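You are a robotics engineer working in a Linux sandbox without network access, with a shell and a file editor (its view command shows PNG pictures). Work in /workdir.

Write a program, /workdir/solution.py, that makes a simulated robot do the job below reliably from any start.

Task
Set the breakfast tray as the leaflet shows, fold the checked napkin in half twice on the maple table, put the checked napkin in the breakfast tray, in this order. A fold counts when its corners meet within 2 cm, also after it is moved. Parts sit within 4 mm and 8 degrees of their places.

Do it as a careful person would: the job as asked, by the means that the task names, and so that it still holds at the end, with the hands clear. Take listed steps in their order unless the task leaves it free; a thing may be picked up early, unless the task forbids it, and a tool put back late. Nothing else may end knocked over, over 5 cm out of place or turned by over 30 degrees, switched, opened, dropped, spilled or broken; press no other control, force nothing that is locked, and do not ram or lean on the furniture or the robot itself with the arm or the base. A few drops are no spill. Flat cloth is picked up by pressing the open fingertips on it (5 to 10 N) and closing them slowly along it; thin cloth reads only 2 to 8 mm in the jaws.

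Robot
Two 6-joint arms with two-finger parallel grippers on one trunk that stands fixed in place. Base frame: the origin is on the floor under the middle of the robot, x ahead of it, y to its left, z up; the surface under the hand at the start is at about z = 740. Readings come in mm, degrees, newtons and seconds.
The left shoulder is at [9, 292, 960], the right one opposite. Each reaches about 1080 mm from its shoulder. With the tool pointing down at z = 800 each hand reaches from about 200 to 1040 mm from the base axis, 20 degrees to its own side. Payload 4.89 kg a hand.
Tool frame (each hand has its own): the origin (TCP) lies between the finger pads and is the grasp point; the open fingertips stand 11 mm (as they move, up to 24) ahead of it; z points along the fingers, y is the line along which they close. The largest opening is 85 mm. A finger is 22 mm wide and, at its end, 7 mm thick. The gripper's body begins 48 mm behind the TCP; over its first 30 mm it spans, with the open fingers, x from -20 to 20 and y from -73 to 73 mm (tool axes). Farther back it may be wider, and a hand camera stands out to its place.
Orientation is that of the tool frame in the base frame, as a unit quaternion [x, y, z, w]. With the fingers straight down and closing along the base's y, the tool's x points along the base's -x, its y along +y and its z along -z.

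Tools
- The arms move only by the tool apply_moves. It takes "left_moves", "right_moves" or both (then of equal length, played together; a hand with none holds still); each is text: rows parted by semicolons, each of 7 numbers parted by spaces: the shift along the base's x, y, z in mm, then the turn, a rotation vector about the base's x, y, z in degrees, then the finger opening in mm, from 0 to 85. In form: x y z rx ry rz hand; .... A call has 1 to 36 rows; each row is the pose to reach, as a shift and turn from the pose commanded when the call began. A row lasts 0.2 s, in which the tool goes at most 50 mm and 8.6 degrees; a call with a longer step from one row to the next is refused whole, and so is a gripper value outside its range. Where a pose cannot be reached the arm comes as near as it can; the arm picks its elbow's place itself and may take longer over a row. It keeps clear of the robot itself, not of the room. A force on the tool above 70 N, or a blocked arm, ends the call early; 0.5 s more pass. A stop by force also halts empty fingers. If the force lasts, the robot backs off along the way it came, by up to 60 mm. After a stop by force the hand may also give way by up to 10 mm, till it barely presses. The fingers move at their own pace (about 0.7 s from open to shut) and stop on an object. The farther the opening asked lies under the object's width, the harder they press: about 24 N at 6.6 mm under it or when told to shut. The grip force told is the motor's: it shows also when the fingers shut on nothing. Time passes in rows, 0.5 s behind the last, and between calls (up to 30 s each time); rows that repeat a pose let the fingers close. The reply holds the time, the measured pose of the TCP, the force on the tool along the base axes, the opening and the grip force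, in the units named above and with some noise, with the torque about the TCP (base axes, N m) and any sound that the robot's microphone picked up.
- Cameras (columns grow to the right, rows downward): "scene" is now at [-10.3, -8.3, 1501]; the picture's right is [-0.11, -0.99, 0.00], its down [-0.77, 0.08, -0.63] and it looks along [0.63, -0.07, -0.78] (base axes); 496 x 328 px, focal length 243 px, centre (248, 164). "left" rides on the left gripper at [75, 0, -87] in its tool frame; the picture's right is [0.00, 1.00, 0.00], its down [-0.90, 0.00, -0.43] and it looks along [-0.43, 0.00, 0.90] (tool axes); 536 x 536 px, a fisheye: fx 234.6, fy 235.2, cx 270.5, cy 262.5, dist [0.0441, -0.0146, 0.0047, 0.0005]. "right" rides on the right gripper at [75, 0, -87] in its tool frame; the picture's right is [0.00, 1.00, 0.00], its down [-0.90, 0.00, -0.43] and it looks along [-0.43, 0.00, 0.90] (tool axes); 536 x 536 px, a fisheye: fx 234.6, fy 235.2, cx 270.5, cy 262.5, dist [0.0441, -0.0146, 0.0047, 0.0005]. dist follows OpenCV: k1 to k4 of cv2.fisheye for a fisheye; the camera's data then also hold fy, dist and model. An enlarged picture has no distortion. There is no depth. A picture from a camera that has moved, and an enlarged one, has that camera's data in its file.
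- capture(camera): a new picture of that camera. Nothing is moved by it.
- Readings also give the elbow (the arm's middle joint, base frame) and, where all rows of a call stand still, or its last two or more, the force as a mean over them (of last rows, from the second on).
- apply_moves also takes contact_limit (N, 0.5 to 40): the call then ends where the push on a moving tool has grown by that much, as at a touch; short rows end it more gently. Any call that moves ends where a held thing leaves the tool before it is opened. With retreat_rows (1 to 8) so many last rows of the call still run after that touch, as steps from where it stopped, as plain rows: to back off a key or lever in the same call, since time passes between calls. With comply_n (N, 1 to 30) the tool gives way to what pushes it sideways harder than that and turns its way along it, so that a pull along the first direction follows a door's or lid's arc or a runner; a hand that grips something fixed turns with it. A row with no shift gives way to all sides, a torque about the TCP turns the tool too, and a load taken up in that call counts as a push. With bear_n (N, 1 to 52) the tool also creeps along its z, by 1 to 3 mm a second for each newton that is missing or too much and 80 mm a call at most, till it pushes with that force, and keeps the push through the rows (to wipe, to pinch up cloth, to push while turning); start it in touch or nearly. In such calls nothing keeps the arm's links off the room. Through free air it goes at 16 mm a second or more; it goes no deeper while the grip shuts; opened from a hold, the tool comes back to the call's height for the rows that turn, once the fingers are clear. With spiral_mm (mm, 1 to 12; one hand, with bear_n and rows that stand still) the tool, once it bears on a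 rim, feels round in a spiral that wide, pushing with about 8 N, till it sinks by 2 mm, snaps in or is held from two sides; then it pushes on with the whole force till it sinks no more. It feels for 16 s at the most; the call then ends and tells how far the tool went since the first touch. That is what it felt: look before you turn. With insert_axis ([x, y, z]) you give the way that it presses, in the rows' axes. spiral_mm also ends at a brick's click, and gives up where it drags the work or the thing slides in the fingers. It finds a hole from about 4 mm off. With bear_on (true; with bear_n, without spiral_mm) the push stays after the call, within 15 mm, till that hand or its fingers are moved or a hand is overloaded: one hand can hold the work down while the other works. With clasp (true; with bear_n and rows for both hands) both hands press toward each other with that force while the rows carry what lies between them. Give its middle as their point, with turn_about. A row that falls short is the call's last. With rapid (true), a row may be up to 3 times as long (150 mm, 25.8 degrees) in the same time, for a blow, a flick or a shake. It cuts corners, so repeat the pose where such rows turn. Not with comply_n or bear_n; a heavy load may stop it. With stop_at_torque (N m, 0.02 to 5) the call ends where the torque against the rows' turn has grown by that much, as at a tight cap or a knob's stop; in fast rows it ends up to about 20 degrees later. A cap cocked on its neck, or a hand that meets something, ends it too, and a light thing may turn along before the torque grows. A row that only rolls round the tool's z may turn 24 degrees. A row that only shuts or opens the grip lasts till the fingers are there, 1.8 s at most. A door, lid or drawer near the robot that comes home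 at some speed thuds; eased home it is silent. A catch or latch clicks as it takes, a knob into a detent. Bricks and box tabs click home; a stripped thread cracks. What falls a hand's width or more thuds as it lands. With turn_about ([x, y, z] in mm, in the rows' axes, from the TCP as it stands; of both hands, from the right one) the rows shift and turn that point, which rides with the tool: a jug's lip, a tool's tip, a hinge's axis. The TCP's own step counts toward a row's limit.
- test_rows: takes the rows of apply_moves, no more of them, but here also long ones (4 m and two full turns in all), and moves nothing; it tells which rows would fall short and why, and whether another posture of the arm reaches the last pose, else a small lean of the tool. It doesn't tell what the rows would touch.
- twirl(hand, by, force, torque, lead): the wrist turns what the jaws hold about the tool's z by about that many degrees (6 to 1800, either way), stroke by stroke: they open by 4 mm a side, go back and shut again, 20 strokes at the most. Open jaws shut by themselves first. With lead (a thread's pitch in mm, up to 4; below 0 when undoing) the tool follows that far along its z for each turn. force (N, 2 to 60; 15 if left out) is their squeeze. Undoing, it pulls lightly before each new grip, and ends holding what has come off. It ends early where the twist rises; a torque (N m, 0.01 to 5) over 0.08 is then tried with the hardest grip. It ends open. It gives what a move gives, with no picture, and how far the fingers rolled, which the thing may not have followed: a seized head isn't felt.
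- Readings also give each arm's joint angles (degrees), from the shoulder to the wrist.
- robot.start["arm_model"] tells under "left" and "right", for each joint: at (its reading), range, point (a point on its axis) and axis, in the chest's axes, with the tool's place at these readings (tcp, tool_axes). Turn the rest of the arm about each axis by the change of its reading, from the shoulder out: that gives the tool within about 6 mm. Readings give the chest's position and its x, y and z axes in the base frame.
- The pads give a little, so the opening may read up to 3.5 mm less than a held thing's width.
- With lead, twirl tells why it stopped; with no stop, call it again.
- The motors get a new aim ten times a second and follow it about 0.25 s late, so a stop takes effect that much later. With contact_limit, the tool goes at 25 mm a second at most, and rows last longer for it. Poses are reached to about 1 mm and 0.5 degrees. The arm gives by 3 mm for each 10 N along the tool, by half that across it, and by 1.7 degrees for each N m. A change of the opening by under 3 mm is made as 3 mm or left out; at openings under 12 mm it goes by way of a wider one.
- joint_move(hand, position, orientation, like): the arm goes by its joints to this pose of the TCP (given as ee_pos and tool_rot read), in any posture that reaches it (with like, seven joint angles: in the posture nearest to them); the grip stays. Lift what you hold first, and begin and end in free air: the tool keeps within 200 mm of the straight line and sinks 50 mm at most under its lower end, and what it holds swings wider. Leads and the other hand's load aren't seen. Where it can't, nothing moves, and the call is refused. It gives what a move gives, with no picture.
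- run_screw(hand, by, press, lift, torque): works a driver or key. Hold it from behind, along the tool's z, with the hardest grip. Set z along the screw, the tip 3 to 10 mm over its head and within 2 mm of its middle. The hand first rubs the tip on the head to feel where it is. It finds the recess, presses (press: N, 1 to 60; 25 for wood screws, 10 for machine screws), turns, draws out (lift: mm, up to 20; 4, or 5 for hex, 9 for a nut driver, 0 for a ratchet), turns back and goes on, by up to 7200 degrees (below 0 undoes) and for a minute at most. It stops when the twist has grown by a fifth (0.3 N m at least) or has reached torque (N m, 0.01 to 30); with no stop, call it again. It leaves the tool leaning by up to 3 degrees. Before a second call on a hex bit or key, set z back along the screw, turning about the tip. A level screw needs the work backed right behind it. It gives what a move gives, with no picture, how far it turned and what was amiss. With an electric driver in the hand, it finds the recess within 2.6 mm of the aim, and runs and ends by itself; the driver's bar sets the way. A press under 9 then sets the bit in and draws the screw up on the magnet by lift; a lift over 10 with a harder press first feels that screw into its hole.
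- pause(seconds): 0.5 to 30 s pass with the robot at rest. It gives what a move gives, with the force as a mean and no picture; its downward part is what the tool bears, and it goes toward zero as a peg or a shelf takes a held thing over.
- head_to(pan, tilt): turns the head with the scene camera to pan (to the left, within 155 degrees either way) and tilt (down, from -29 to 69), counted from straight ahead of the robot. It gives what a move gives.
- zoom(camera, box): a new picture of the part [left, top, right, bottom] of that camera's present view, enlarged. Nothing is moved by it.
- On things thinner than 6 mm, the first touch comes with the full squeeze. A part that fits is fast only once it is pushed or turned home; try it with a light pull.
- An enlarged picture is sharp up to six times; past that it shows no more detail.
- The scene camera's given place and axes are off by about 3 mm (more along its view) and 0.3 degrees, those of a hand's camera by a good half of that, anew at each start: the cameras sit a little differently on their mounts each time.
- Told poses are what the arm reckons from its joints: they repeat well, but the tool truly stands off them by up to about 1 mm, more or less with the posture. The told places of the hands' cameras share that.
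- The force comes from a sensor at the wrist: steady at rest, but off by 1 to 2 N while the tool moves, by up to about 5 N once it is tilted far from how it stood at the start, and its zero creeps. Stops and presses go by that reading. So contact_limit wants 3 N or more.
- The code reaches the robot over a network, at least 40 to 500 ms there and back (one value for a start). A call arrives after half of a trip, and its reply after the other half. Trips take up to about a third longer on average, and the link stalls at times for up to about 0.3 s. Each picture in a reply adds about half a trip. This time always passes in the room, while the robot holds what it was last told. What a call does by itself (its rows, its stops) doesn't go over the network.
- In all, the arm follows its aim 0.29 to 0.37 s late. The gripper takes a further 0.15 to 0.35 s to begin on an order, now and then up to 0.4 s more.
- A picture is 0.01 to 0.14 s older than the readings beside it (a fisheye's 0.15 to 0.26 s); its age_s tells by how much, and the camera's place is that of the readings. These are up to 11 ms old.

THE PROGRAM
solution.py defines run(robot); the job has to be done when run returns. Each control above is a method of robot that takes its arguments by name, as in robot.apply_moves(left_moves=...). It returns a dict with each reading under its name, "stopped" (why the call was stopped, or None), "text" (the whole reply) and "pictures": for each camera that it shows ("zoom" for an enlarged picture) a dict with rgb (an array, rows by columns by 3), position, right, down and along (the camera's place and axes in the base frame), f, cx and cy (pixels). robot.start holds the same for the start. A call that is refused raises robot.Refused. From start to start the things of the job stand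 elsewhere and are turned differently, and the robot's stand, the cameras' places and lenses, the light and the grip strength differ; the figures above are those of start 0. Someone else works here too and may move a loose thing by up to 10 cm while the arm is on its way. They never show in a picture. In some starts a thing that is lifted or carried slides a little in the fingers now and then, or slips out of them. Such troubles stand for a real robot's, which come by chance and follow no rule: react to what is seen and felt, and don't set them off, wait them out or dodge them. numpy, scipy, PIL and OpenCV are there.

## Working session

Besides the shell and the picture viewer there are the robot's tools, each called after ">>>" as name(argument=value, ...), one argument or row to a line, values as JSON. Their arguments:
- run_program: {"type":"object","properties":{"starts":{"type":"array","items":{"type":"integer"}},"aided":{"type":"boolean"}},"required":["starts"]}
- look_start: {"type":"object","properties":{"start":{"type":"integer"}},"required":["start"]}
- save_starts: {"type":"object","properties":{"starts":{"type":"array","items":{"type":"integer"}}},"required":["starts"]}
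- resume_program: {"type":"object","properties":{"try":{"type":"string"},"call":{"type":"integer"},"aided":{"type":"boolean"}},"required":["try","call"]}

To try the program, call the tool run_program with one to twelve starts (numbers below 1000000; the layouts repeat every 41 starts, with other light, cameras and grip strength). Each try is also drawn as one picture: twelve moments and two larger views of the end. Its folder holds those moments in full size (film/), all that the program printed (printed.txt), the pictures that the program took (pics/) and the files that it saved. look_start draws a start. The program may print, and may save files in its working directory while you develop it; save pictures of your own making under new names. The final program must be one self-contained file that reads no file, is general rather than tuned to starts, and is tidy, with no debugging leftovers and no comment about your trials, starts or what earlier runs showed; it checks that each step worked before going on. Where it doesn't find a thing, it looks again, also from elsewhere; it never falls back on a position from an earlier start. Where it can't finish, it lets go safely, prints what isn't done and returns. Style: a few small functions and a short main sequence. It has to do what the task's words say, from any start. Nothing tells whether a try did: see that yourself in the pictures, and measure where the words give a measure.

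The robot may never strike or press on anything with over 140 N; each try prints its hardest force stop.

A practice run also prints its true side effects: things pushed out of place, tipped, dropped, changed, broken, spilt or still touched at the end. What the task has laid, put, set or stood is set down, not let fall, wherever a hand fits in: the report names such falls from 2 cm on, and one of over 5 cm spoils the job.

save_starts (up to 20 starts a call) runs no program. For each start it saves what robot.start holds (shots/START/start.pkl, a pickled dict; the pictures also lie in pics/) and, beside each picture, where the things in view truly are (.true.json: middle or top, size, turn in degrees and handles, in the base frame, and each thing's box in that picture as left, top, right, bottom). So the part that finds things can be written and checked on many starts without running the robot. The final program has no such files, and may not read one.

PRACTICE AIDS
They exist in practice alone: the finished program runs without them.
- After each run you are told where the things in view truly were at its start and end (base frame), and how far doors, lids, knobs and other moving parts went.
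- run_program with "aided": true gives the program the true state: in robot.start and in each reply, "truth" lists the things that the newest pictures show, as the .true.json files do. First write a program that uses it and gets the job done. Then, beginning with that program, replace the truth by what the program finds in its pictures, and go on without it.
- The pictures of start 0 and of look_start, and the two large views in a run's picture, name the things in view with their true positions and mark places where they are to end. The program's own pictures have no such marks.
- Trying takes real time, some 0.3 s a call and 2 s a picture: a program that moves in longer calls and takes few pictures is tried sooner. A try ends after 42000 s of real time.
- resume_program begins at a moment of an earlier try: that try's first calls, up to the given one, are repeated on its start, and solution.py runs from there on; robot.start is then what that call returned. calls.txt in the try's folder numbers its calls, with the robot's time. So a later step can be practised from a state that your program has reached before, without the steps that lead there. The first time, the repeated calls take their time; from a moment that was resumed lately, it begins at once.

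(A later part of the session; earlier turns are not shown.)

View /workdir/view/b.png

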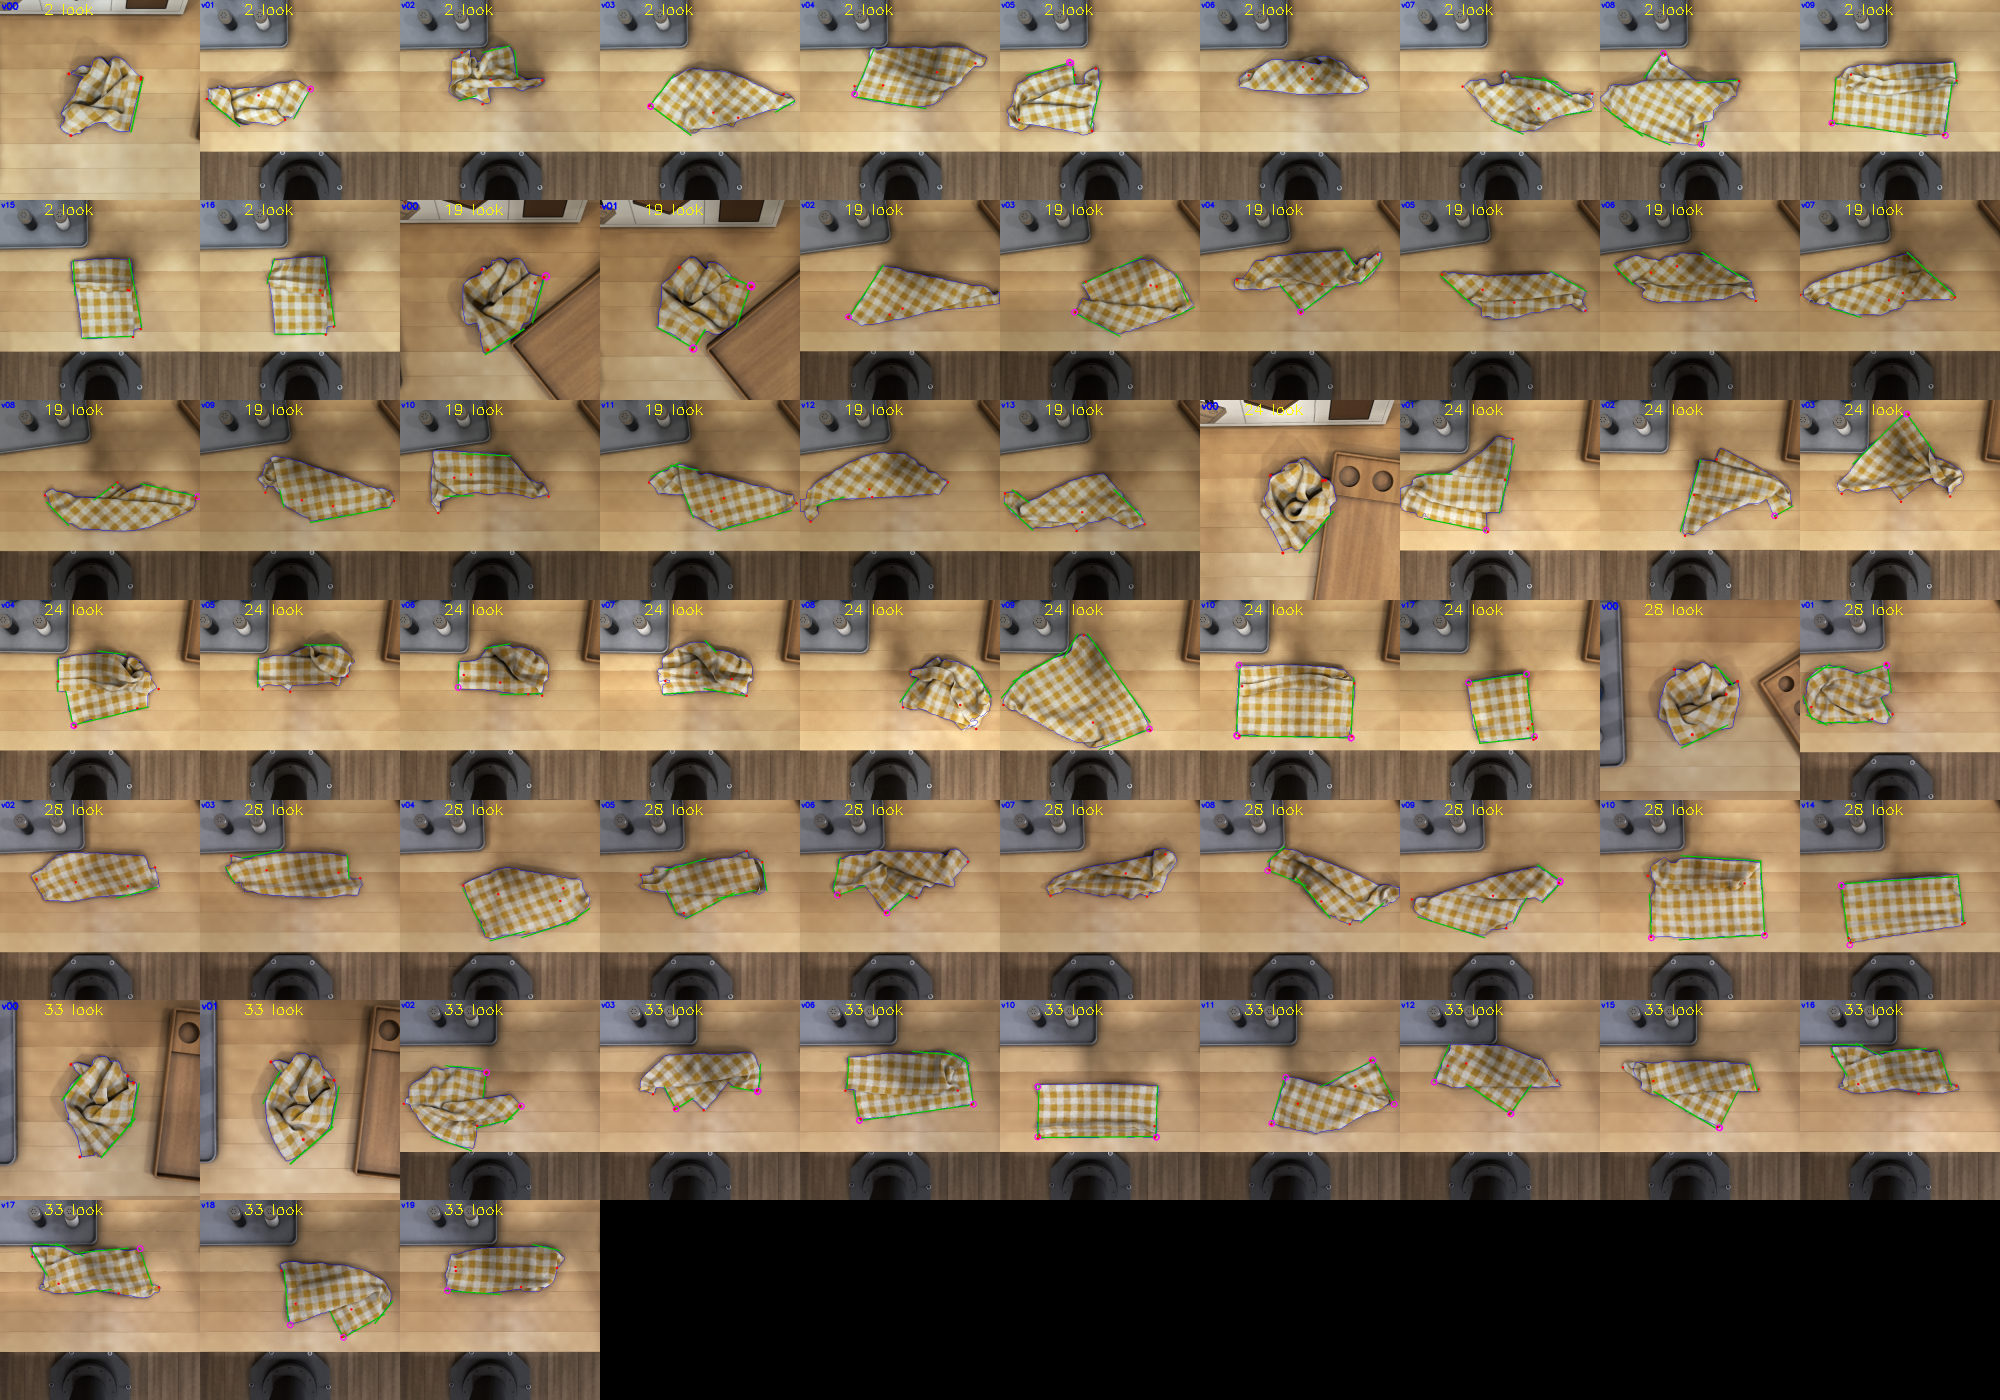

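View /workdir/view/a.png

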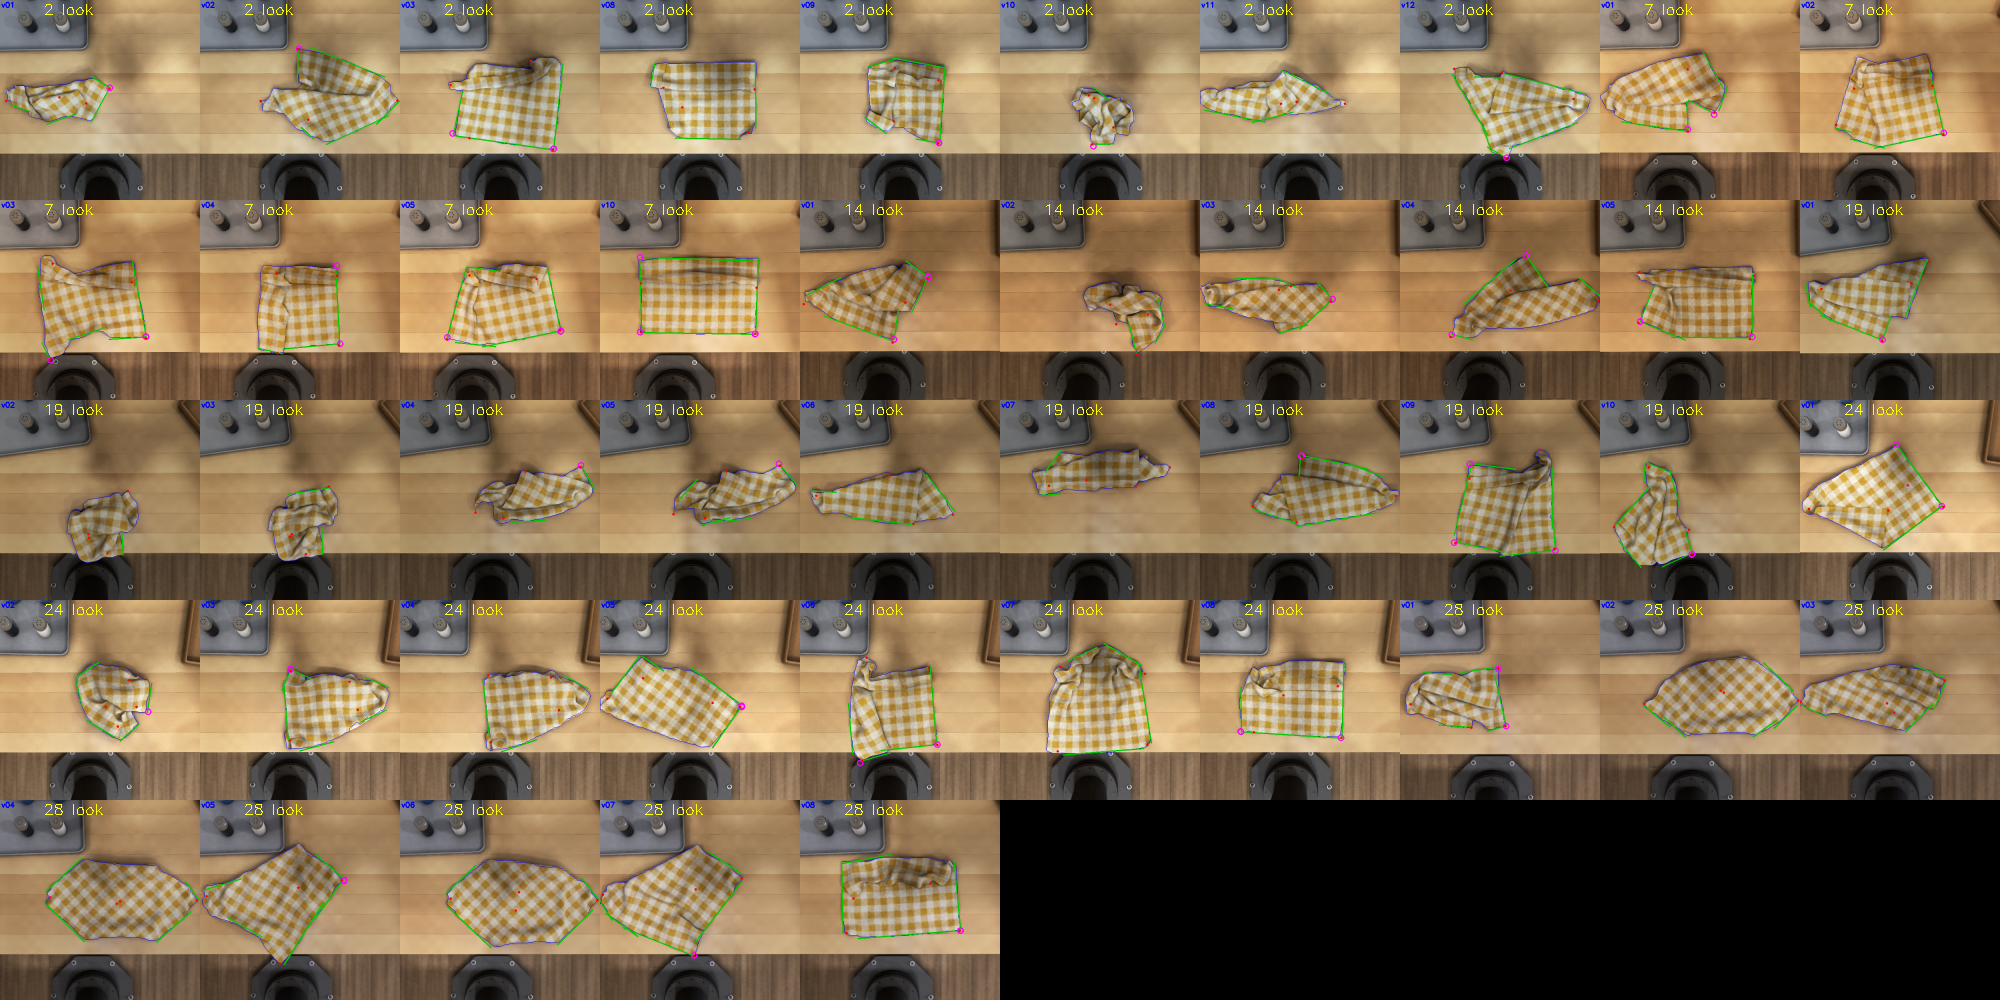

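```bash
cd /workdir; ls; ls dev src runs; wc -l src/*.py
```

```text
__pycache__
dev
pics
runs
shots
solution.py
src
start0
view
dev:
brief.py
cloth.py
clothlog.py
dbg.py
e1.py
e10.py
e11.py
e12.py
e13.py
e14.py
e2.py
e3.py
e4.py
e5.py
e6.py
e7.py
e8.py
e9.py
fake.py
hooks.py
kin.py
lib.py
mk.sh
mont.py
multi.py
reach.py
show.py
src_run016
src_run019
t_col.py
t_col2.py
t_egg.py
t_egg2.py
t_fold1.py
t_free.py
t_holds.py
t_holes.py
t_lay.py
t_leaf.py
t_mask.py
t_prof.py
t_scene.py
tips.py
util.py
views.py

runs:
003_start0
003_start1
003_start4
004_start0
005_start0
005_start11
005_start2
005_start3
005_start4
005_start9
006_start11
006_start13
006_start2
006_start20
006_start23
006_start29
006_start3
006_start4
006_start6
006_start9
007_start0
007_start1
007_start11
007_start13
007_start15
007_start17
007_start20
007_start3
007_start4
007_start6
007_start7
007_start9
008_start1
009_start1
009_start12
009_start17
009_start19
009_start23
009_start25
009_start28
009_start3
009_start30
009_start38
009_start6
009_start7
010_start10
010_start14
010_start15
010_start19
010_start2
010_start21
010_start24
010_start28
010_start31
010_start4
010_start5
010_start7
011_start2
012_start5
013_start5
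014_start14
015_start14
016_start14
017_start0
017_start1
017_start12
017_start19
017_start2
017_start21
017_start24
017_start28
017_start3
017_start33
017_start7
017_start9
018_start21
019_start21
020_start21

src:
a_base.py
b_tray.py
c_see.py
d_act.py
e_napkin.py
  258 src/a_base.py
  201 src/b_tray.py
  216 src/c_see.py
  343 src/d_act.py
   50 src/e_napkin.py
 1068 total
```

```bash
cd /workdir; cat src/a_base.py src/b_tray.py
```

```text
"""Set the breakfast tray, fold the checked napkin twice and lay it in the tray."""
from dataclasses import dataclass

import cv2
import numpy as np
from scipy import ndimage
from scipy.spatial.transform import Rotation

HANDS = ('left', 'right')
SIGN = {'left': 1, 'right': -1}
KEEP = np.nan
TABLE = 740.0           # height of the table top
TOUCH = TABLE + 24.5    # height of the TCP when nearly shut fingertips rest on the table
ARM_BASE = {'left': np.array([60.0, 420.0]), 'right': np.array([60.0, -420.0])}
PARK = {'left': (400, 480), 'right': (400, -600)}
HIGH = 1065.0           # height of a parked hand


class Trouble(Exception):
    """A step cannot be finished."""


# ---------------------------------------------------------------- plane geometry

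def unit(v):
    return np.asarray(v, float) / np.linalg.norm(v)


def perp(v):
    return np.array([-v[1], v[0]])


def heading(degrees):
    return np.array([np.cos(np.radians(degrees)), np.sin(np.radians(degrees))])


def bearing(v):
    return float(np.degrees(np.arctan2(v[1], v[0])))


def wrap(value, period):
    return (value + period / 2) % period - period / 2


def dist(a, b):
    return float(np.linalg.norm(np.subtract(a, b)))


# ---------------------------------------------------------------- arms and cameras

def pose(xy=(KEEP, KEEP), z=KEEP, yaw=KEEP, tilt=KEEP, lean=KEEP, grip=KEEP):
    """A hand's way point; what is left out stays as it is.

    The fingers point down and close across the heading `yaw`. `tilt` swings them toward that
    heading, `lean` swings them to its left. The camera sits on the side opposite the heading.
    """
    return np.array([xy[0], xy[1], z, yaw, tilt, lean, grip], float)


def attitude(p):
    return Rotation.from_euler('ZXY', [p[3], p[5], 180 - p[4]], degrees=True)


def aim(point, back, yaw, tilt, grip=KEEP):
    """The way point from which the fingers point at a place, `back` mm away."""
    way = pose(point[:2], point[2], yaw, tilt, 0, grip)
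    way[:3] -= attitude(way).apply([0, 0, back])
    return way


def easy_yaw(hand, xy, yaw):
    """Of the two headings that close the fingers along the same line, the one that suits the arm."""
    outward = bearing(xy - ARM_BASE[hand])
    return outward + wrap(yaw - outward, 180)


def project(picture, points):
    d = np.asarray(points, float) - picture['position']
    x, y, z = d @ picture['right'], d @ picture['down'], d @ picture['along']
    if picture.get('model') == 'fisheye':
        radius = np.hypot(x, y) + 1e-9
        angle = np.arctan2(radius, z)
        scale = angle * np.polyval([*picture['dist'][::-1], 1], angle ** 2) / radius
    else:
        scale = 1 / np.maximum(z, 1e-3)
    return np.stack([picture['cx'] + picture['f'] * x * scale,
                     picture['cy'] + picture.get('fy', picture['f']) * y * scale], -1)


class Rig:
    """The robot, driven by absolute way points."""

    def __init__(self, robot):
        self.robot, self.reply = robot, robot.start
        self.yaw = {hand: 0.0 for hand in HANDS}
        self.grip = {hand: min(85.0, self.width(hand)) for hand in HANDS}
        self.cameras = dict(robot.start['pictures'])
        self.mounted = {hand: (self.position(hand), self.rotation(hand)) for hand in HANDS}
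        self.offset = {hand: np.zeros(3) for hand in HANDS}

    def position(self, hand):
        return np.array(self.reply[hand + '_ee_pos'], float)

    def rotation(self, hand):
        return Rotation.from_quat(self.reply[hand + '_tool_rot'])

    def width(self, hand):
        return self.reply[hand + '_gripper_width']

    def pose(self, hand):
        upright = self.rotation(hand) * Rotation.from_euler('Y', -180, degrees=True)
        yaw, lean, tilt = upright.as_euler('ZXY', degrees=True)
        yaw = self.yaw[hand] + wrap(yaw - self.yaw[hand], 360)
        return np.array([*self.position(hand), yaw, -tilt, lean, self.grip[hand]])

    def move(self, step=40, left=None, right=None, **options):
        """Take one hand or both through way points; tells why the move stopped early, if it did."""
        ways = {hand: np.atleast_2d(way) for hand, way in zip(HANDS, (left, right)) if way is not None}
        rapid = options.get('rapid')
        paths = {hand: [self.pose(hand)] for hand in ways}
        for k in range(max(map(len, ways.values()))):
            legs = {hand: np.nan_to_num((way[k] if k < len(way) else pose()) - paths[hand][-1])
                    for hand, way in ways.items()}
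            count = max(max(np.linalg.norm(leg[:3]) / step, np.abs(leg[3:6]).sum() / (20 if rapid else 8))
                        for leg in legs.values())
            count = max(1, int(np.ceil(count)))
            for hand, leg in legs.items():
                start = paths[hand][-1]
                paths[hand] += [start + leg * (i + 1) / count for i in range(count)]
                if rapid:
                    paths[hand].append(start + leg)
        for first in range(1, len(next(iter(paths.values()))), 36):
            stopped = self.send({hand: path[first:first + 36] for hand, path in paths.items()}, options)
            if stopped:
                return stopped
        return None

    def travel(self, **ways):
        """A quick move through free air."""
        return self.move(step=100, rapid=True, **ways)

    def insist(self, step=40, **ways):
        """A move that goes on to its last way point when it is cut short, as by a slip."""
        if self.move(step, **ways):
            self.move(step, **{hand: np.atleast_2d(way)[-1] for hand, way in ways.items()})

    def rows(self, paths):
        rows = {}
        for hand, path in paths.items():
            origin, back, turn, table = self.position(hand), self.rotation(hand).inv(), np.zeros(3), []
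            for way in path:
                short = (attitude(way) * back).as_rotvec(degrees=True)
                turn = min(short, short * (1 - 360 / max(np.linalg.norm(short), 1)), key=lambda v: dist(v, turn))
                table.append((*(way[:3] - origin), *turn, np.clip(np.nan_to_num(way[6], nan=self.grip[hand]), 0, 85)))
            rows[hand + '_moves'] = '; '.join(' '.join(f'{v:.2f}' for v in row) for row in table)
        return rows

    def reaches(self, **paths):
        return 'fall short' not in self.robot.test_rows(**self.rows(paths))['text']

    def send(self, paths, options):
        self.reply = self.robot.apply_moves(**self.rows(paths), **options)
        for hand, path in paths.items():
            self.yaw[hand], self.grip[hand] = path[-1][3], path[-1][6]
        return self.reply['stopped']

    def capture(self, camera):
        self.cameras[camera] = self.robot.capture(camera=camera)['pictures'][camera]
        if camera in HANDS:
            self.mounted[camera] = self.position(camera), self.rotation(camera)
        return self.cameras[camera]

    def camera(self, name):
        """A camera's data at its present place."""
        data = dict(self.cameras[name])
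        if name in HANDS:
            origin, rotation = self.mounted[name]
            turn = self.rotation(name) * rotation.inv()
            data.update({axis: turn.apply(np.array(data[axis])) for axis in ('right', 'down', 'along')})
            data['position'] = self.position(name) + turn.apply(data['position'] - origin)
        return data

    def zoom(self, camera, xy, half, z=TABLE):
        """An enlarged picture of a level square."""
        data = self.camera(camera)
        seen = project(data, [(xy[0] + a, xy[1] + b, z) for a in (-half, half) for b in (-half, half)])
        size = np.array(data['rgb'].shape[1::-1])
        low = np.clip(seen.min(0), 0, size - 24)
        high = np.clip(seen.max(0), low + 24, size)
        picture = dict(self.robot.zoom(camera=camera, box=[int(v) for v in (*low, *high)])['pictures']['zoom'])
        if camera in HANDS:
            picture['position'] = picture['position'] + self.rotation(camera).apply(self.offset[camera])
        return picture

    def tiles(self, camera, xy, half, z=TABLE):
        """The same in four quarters, for more detail."""
        steps = (-half / 2, half / 2)
        return [self.zoom(camera, (xy[0] + a, xy[1] + b), half / 2 + 12, z) for a in steps for b in steps]


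# ---------------------------------------------------------------- top views

def blur(image, sigma):
    return cv2.GaussianBlur(np.asarray(image, np.float32), (0, 0), sigma)


def morph(mask, operation, radius):
    disc = cv2.getStructuringElement(cv2.MORPH_ELLIPSE, (2 * int(radius) + 1,) * 2)
    return cv2.morphologyEx(mask.astype(np.uint8), operation, disc) > 0


def away(mask):
    return cv2.distanceTransform((~mask).astype(np.uint8), cv2.DIST_L2, 5)


def largest(mask, weight=None):
    labels, count = ndimage.label(mask)
    if not count:
        return mask
    return labels == 1 + np.argmax(ndimage.sum(mask if weight is None else weight, labels, range(1, count + 1)))


class Top:
    """Pictures laid on a level plane; rows run along x, columns along y.

    `light`, `red` and `yellow` are logarithms of the brightness and of two colour ratios, less
    their values on the bare table, so they depend neither on exposure nor on colour cast.
    """

    def __init__(self, pictures, centre, half, z=TABLE + 2, scale=1.0):
        self.z, self.scale, self.origin = z, scale, np.asarray(centre[:2], float) - half
        self.eye = np.asarray(pictures[0]['position'])
        steps = np.arange(int(2 * half / scale)) * scale
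        grid = np.broadcast_arrays(self.origin[0] + steps[:, None], self.origin[1] + steps[None, :], float(z))
        total = weight = 0
        for picture in pictures:
            u, v = np.moveaxis(project(picture, np.stack(grid, -1)) - 0.5, -1, 0).astype(np.float32)
            rows, columns = picture['rgb'].shape[:2]
            share = np.clip(np.minimum(np.minimum(u, columns - 1 - u), np.minimum(v, rows - 1 - v)), 0, 40)
            total = total + share[..., None] * cv2.remap(np.ascontiguousarray(picture['rgb']), u, v, cv2.INTER_LINEAR)
            weight = weight + share
        self.seen = weight > 0
        self.rgb = total / np.maximum(weight, 1e-6)[..., None]
        level = np.clip(blur(self.rgb, 1) / 255, 0.02, 0.985)
        r, g, b = np.moveaxis(np.log(level) - 0.18 * np.log(1 - level ** 4), -1, 0)
        rough = blur(np.abs(blur(g - b, 2) - blur(g - b, 8)), 6)
        plain = self.seen & (rough < 0.035) & (g - b > 0.15)
        plain = plain if plain.any() else np.ones_like(plain)
        bare = plain & (r > np.percentile(r[plain], 80) - 0.25)
        self.light, self.red, self.yellow = (c - np.median(c[bare]) for c in (r, r - g, g - b))

    def world(self, cells):
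        return self.origin + np.asarray(cells, float) * self.scale

    def at(self, image, xy):
        cells = (np.asarray(xy) - self.origin) / self.scale
        flat = cells.reshape(-1, 2).T
        return ndimage.map_coordinates(np.asarray(image, np.float32), flat, order=1).reshape(cells.shape[:-1])


# ---------------------------------------------------------------- seeing the table, the trays and the parts

FLOOR = TABLE + 4.5     # floor of either tray
BLOCK = TABLE + 17      # top of the block with the holes
HOLES = ((-88.3, 21), (-22.5, 21), (37.9, 16), (93.4, 16))    # place along the row, radius
ROW = 120.9             # distance of the row from the tray's middle
EGG_RADII = (21.1, 24.7, 31.3)      # across, to the blunt end, to the point
EGG_SEAT = 25.0         # height of an egg's foot above that of its cup


@dataclass
class Tray:
    centre: np.ndarray
    yaw: float
    size: tuple = (250, 330)

    def at(self, along, across):
        return self.centre + along * heading(self.yaw) + across * heading(self.yaw + 90)

    @property
    def middle(self):
        """The middle of the free floor beside the block."""
        return self.at(0, -39)

    def hole(self, k):
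        return self.at(HOLES[k][0], ROW)

    def depth(self, xy):
        """How far a place lies inside the outline; below 0 outside."""
        offset = np.asarray(xy) - self.centre
        return np.minimum(self.size[0] / 2 - np.abs(offset @ heading(self.yaw)),
                          self.size[1] / 2 - np.abs(offset @ heading(self.yaw + 90)))


@dataclass
class Bench:
    front: np.ndarray   # middle of the table's front edge
    tray: Tray
    side: Tray

    @property
    def lane(self):
        """The place on the front edge behind which the napkin is folded."""
        return np.array([self.front[0], max(self.front[1] + 45, -60)])

    def free(self, xy, closing):
        """Whether both fingertips of a pinch come down on the table or on a tray's floor, clear of the rest."""
        tips = xy + np.outer((-24, 24), closing)
        depths = [tray.depth(tips) for tray in (self.tray, self.side)]
        return (tips[:, 0].min() > self.front[0] + 5 and all(d.max() < -16 or d.min() > 26 for d in depths)
                and min(dist(xy, self.tray.hole(k)) for k in range(4)) > 100)


@dataclass
class Kind:
    """A round part. It is gripped `waist` above its foot, `ahead` in front of the TCP."""
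    name: str
    profile: tuple      # heights and radii of what shows
    width: float
    waist: float
    ahead: float
    clear: float        # least score of a sighting

    @property
    def height(self):
        return self.profile[-1][0]


CUP = Kind('egg cup', ((0, 19.5), (21, 19.5), (22, 22), (43.5, 24.5)), 49, 43, 0, 0.4)
EGG = Kind('egg', ((18, 20), (24, 21), (34, 20), (42, 17.3), (49, 12.8), (54, 6.3), (55.5, 1)), 41, 24.2, 15, 0.14)
SALT = Kind('salt shaker', ((0, 14.5), (56.5, 14.5)), 30, 44, 0, 0.06)
PEPPER = Kind('pepper shaker', SALT.profile, 30, 44, 0, 0.06)


def cells(top, radius):
    steps = np.arange(-int(radius / top.scale), int(radius / top.scale) + 1) * top.scale
    return np.dstack(np.meshgrid(steps, steps, indexing='ij'))


def contrast(image, depth, band):
    """How much higher an image is just inside a shape than just outside; `depth` is 0 on its outline."""
    weight = depth * np.exp(-(depth / band) ** 2 / 2)
    weight /= np.where(weight > 0, weight[weight > 0].sum(), -weight[weight < 0].sum())
    return cv2.filter2D(np.asarray(image, np.float32), -1, weight.astype(np.float32))


def peaks(top, score, centre, radius, least):
    """The places near a centre where a score has a high point above `least`, the highest first."""
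    high = np.argwhere((score == ndimage.maximum_filter(score, int(25 / top.scale))) & (score > least) & top.seen)
    found = []
    for cell in sorted(high, key=lambda cell: -score[tuple(cell)]):
        if dist(top.world(cell), centre[:2]) < radius:
            patch = cv2.getRectSubPix(np.asarray(score, np.float32), (5, 5), tuple(map(float, cell[::-1])))
            patch = cv2.resize(patch, (25, 25), interpolation=cv2.INTER_CUBIC)
            found.append(top.world(cell + (np.array(np.unravel_index(patch.argmax(), patch.shape)) - 12) / 5))
    return found


def see_rectangle(top, image, size, least):
    grid = cells(top, np.hypot(*size) / 2 + 30)

    def fit(yaw):
        depth = np.minimum(size[0] / 2 - np.abs(grid @ heading(yaw)), size[1] / 2 - np.abs(grid @ heading(yaw + 90)))
        score = contrast(image * top.seen, depth, 9)
        return score.max(), yaw, np.unravel_index(score.argmax(), score.shape)

    rough = max(map(fit, range(0, 180, 4)))[1]
    score, yaw, cell = max(map(fit, np.arange(rough - 3, rough + 3.1, 0.5)))
    return Tray(top.world(cell), yaw) if score > least else None


def hole_score(top, k, band):
    return contrast(-top.light, HOLES[k][1] - np.linalg.norm(cells(top, 35), axis=-1), band)


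def see_tray(top, known=None):
    """The breakfast tray: darker and redder than the table, with the holes at one end."""
    tray = see_rectangle(top, np.clip((top.red - 0.2 * top.light) * 6, 0, 1) * (top.yellow > -0.15), (250, 330), 0.25)
    if tray is None:
        return None
    ways = tray, Tray(tray.centre, tray.yaw - 180)
    if known:
        return min(ways, key=lambda way: abs(wrap(way.yaw - known.yaw, 360)))
    return max(ways, key=lambda way: sum(top.at(hole_score(top, k, 5), way.hole(k)) for k in range(4)))


def see_side_tray(top):
    grey = (top.yellow < -0.25) & (np.abs(top.red + 0.25) < 0.15) & (top.light < -0.2)
    return see_rectangle(top, grey, (280, 330), 0.35)


def see_front(top):
    """The middle of the table's front edge."""
    wood = (top.seen & (np.abs(top.red) < 0.2) & (np.abs(top.yellow) < 0.2) & (top.light > -0.8))
    wood = largest(morph(wood, cv2.MORPH_OPEN, 15 / top.scale))
    columns = wood.sum(0) * top.scale > 150
    front = np.median(wood.argmax(0)[columns])
    rows = wood[int(front + 200 / top.scale):int(front + 750 / top.scale)]
    return top.world((front - 0.5, np.median(rows.argmax(1)))) + (0, 640)


def silhouette(top, profile, foot):
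    heights = np.linspace(profile[0][0], profile[-1][0], 20)
    sizes = (top.eye[2] - top.z) / (top.eye[2] - foot[2] - heights)
    grid = cells(top, 75)
    return np.max([radius * size - np.linalg.norm(grid - (foot[:2] - top.eye[:2]) * (size - 1), axis=-1)
                   for radius, size in zip(np.interp(heights, *np.transpose(profile)), sizes)], 0)


def dot_rings(top):
    """Responds to the six holes in a shaker's cap."""
    level = np.log(blur(top.rgb[..., 1], 0.4 / top.scale) + 8)
    disc = cv2.getStructuringElement(cv2.MORPH_ELLIPSE, (2 * int(2.5 / top.scale) + 1,) * 2)
    dots = blur(cv2.morphologyEx(level, cv2.MORPH_BLACKHAT, disc), 0.5 / top.scale)

    def ring(first):
        shifts = (5.5 / top.scale * heading(a) for a in range(first, first + 360, 60))
        return [cv2.warpAffine(dots, np.array([[1, 0, b], [0, 1, a]]), dots.shape[::-1]) for a, b in shifts]

    return np.max([np.min(ring(a), 0) - np.mean(ring(a + 30), 0) for a in range(0, 60, 10)], 0)


def is_white(picture, xy, foot):
    """Tells the salt from the pepper by the side that faces the camera."""
    facing = bearing(picture['position'][:2] - xy)
    side = [(*(xy + 15 * heading(facing + a)), foot + z) for a in (-25, 0, 25) for z in (18, 25, 32)]
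    cap = [(*(xy + 10 * heading(a)), foot + SALT.height) for a in range(0, 360, 45)]
    levels = [ndimage.map_coordinates(picture['rgb'][..., 2], project(picture, p).T[::-1], order=0) for p in (side, cap)]
    return np.median(levels[0]) > 0.7 * np.median(levels[1])


def see_parts(picture, kind, foot, radius, scale=0.5):
    """The feet of the upright parts of a kind within `radius` of `foot`."""
    shaker = kind in (SALT, PEPPER)
    top = Top([picture], foot, radius + 55, foot[2] + (kind.height if shaker else kind.waist), scale)
    if shaker:
        score = dot_rings(top)
    else:
        tint = -top.red - top.yellow if kind is CUP else top.red
        score = contrast(tint, silhouette(top, kind.profile, foot), 3 * scale)
    score = np.where(morph(top.seen, cv2.MORPH_ERODE, 30 / scale), score, 0)
    return [np.array([*xy, foot[2]]) for xy in peaks(top, score, foot, radius, kind.clear)
            if not shaker or is_white(picture, xy, foot[2]) == (kind is SALT)]


def see_hole(picture, k, xy):
    top = Top([picture], xy, 45, BLOCK, 0.4)
    return next(iter(peaks(top, hole_score(top, k, 0.8), xy, 14, 0.25)), None)


def egg_outline(eye, centre, axis):
    """Points of an egg's outline as a camera sees it, and the outward directions there."""
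    view = unit(centre - eye)
    side, turn = unit(np.cross(view, (0, 0, 1))), np.linspace(0, 2 * np.pi, 72, endpoint=False)[:, None]
    normal = np.cos(turn) * side + np.sin(turn) * np.cross(side, view) - view * 23 / dist(centre, eye)
    across, rise = EGG_RADII[0], normal @ axis
    length = np.where(rise > 0, EGG_RADII[2], EGG_RADII[1])
    point = across ** 2 * normal + ((length ** 2 - across ** 2) * rise)[:, None] * axis
    return centre + point / np.sqrt((point * normal).sum(1))[:, None], normal
```

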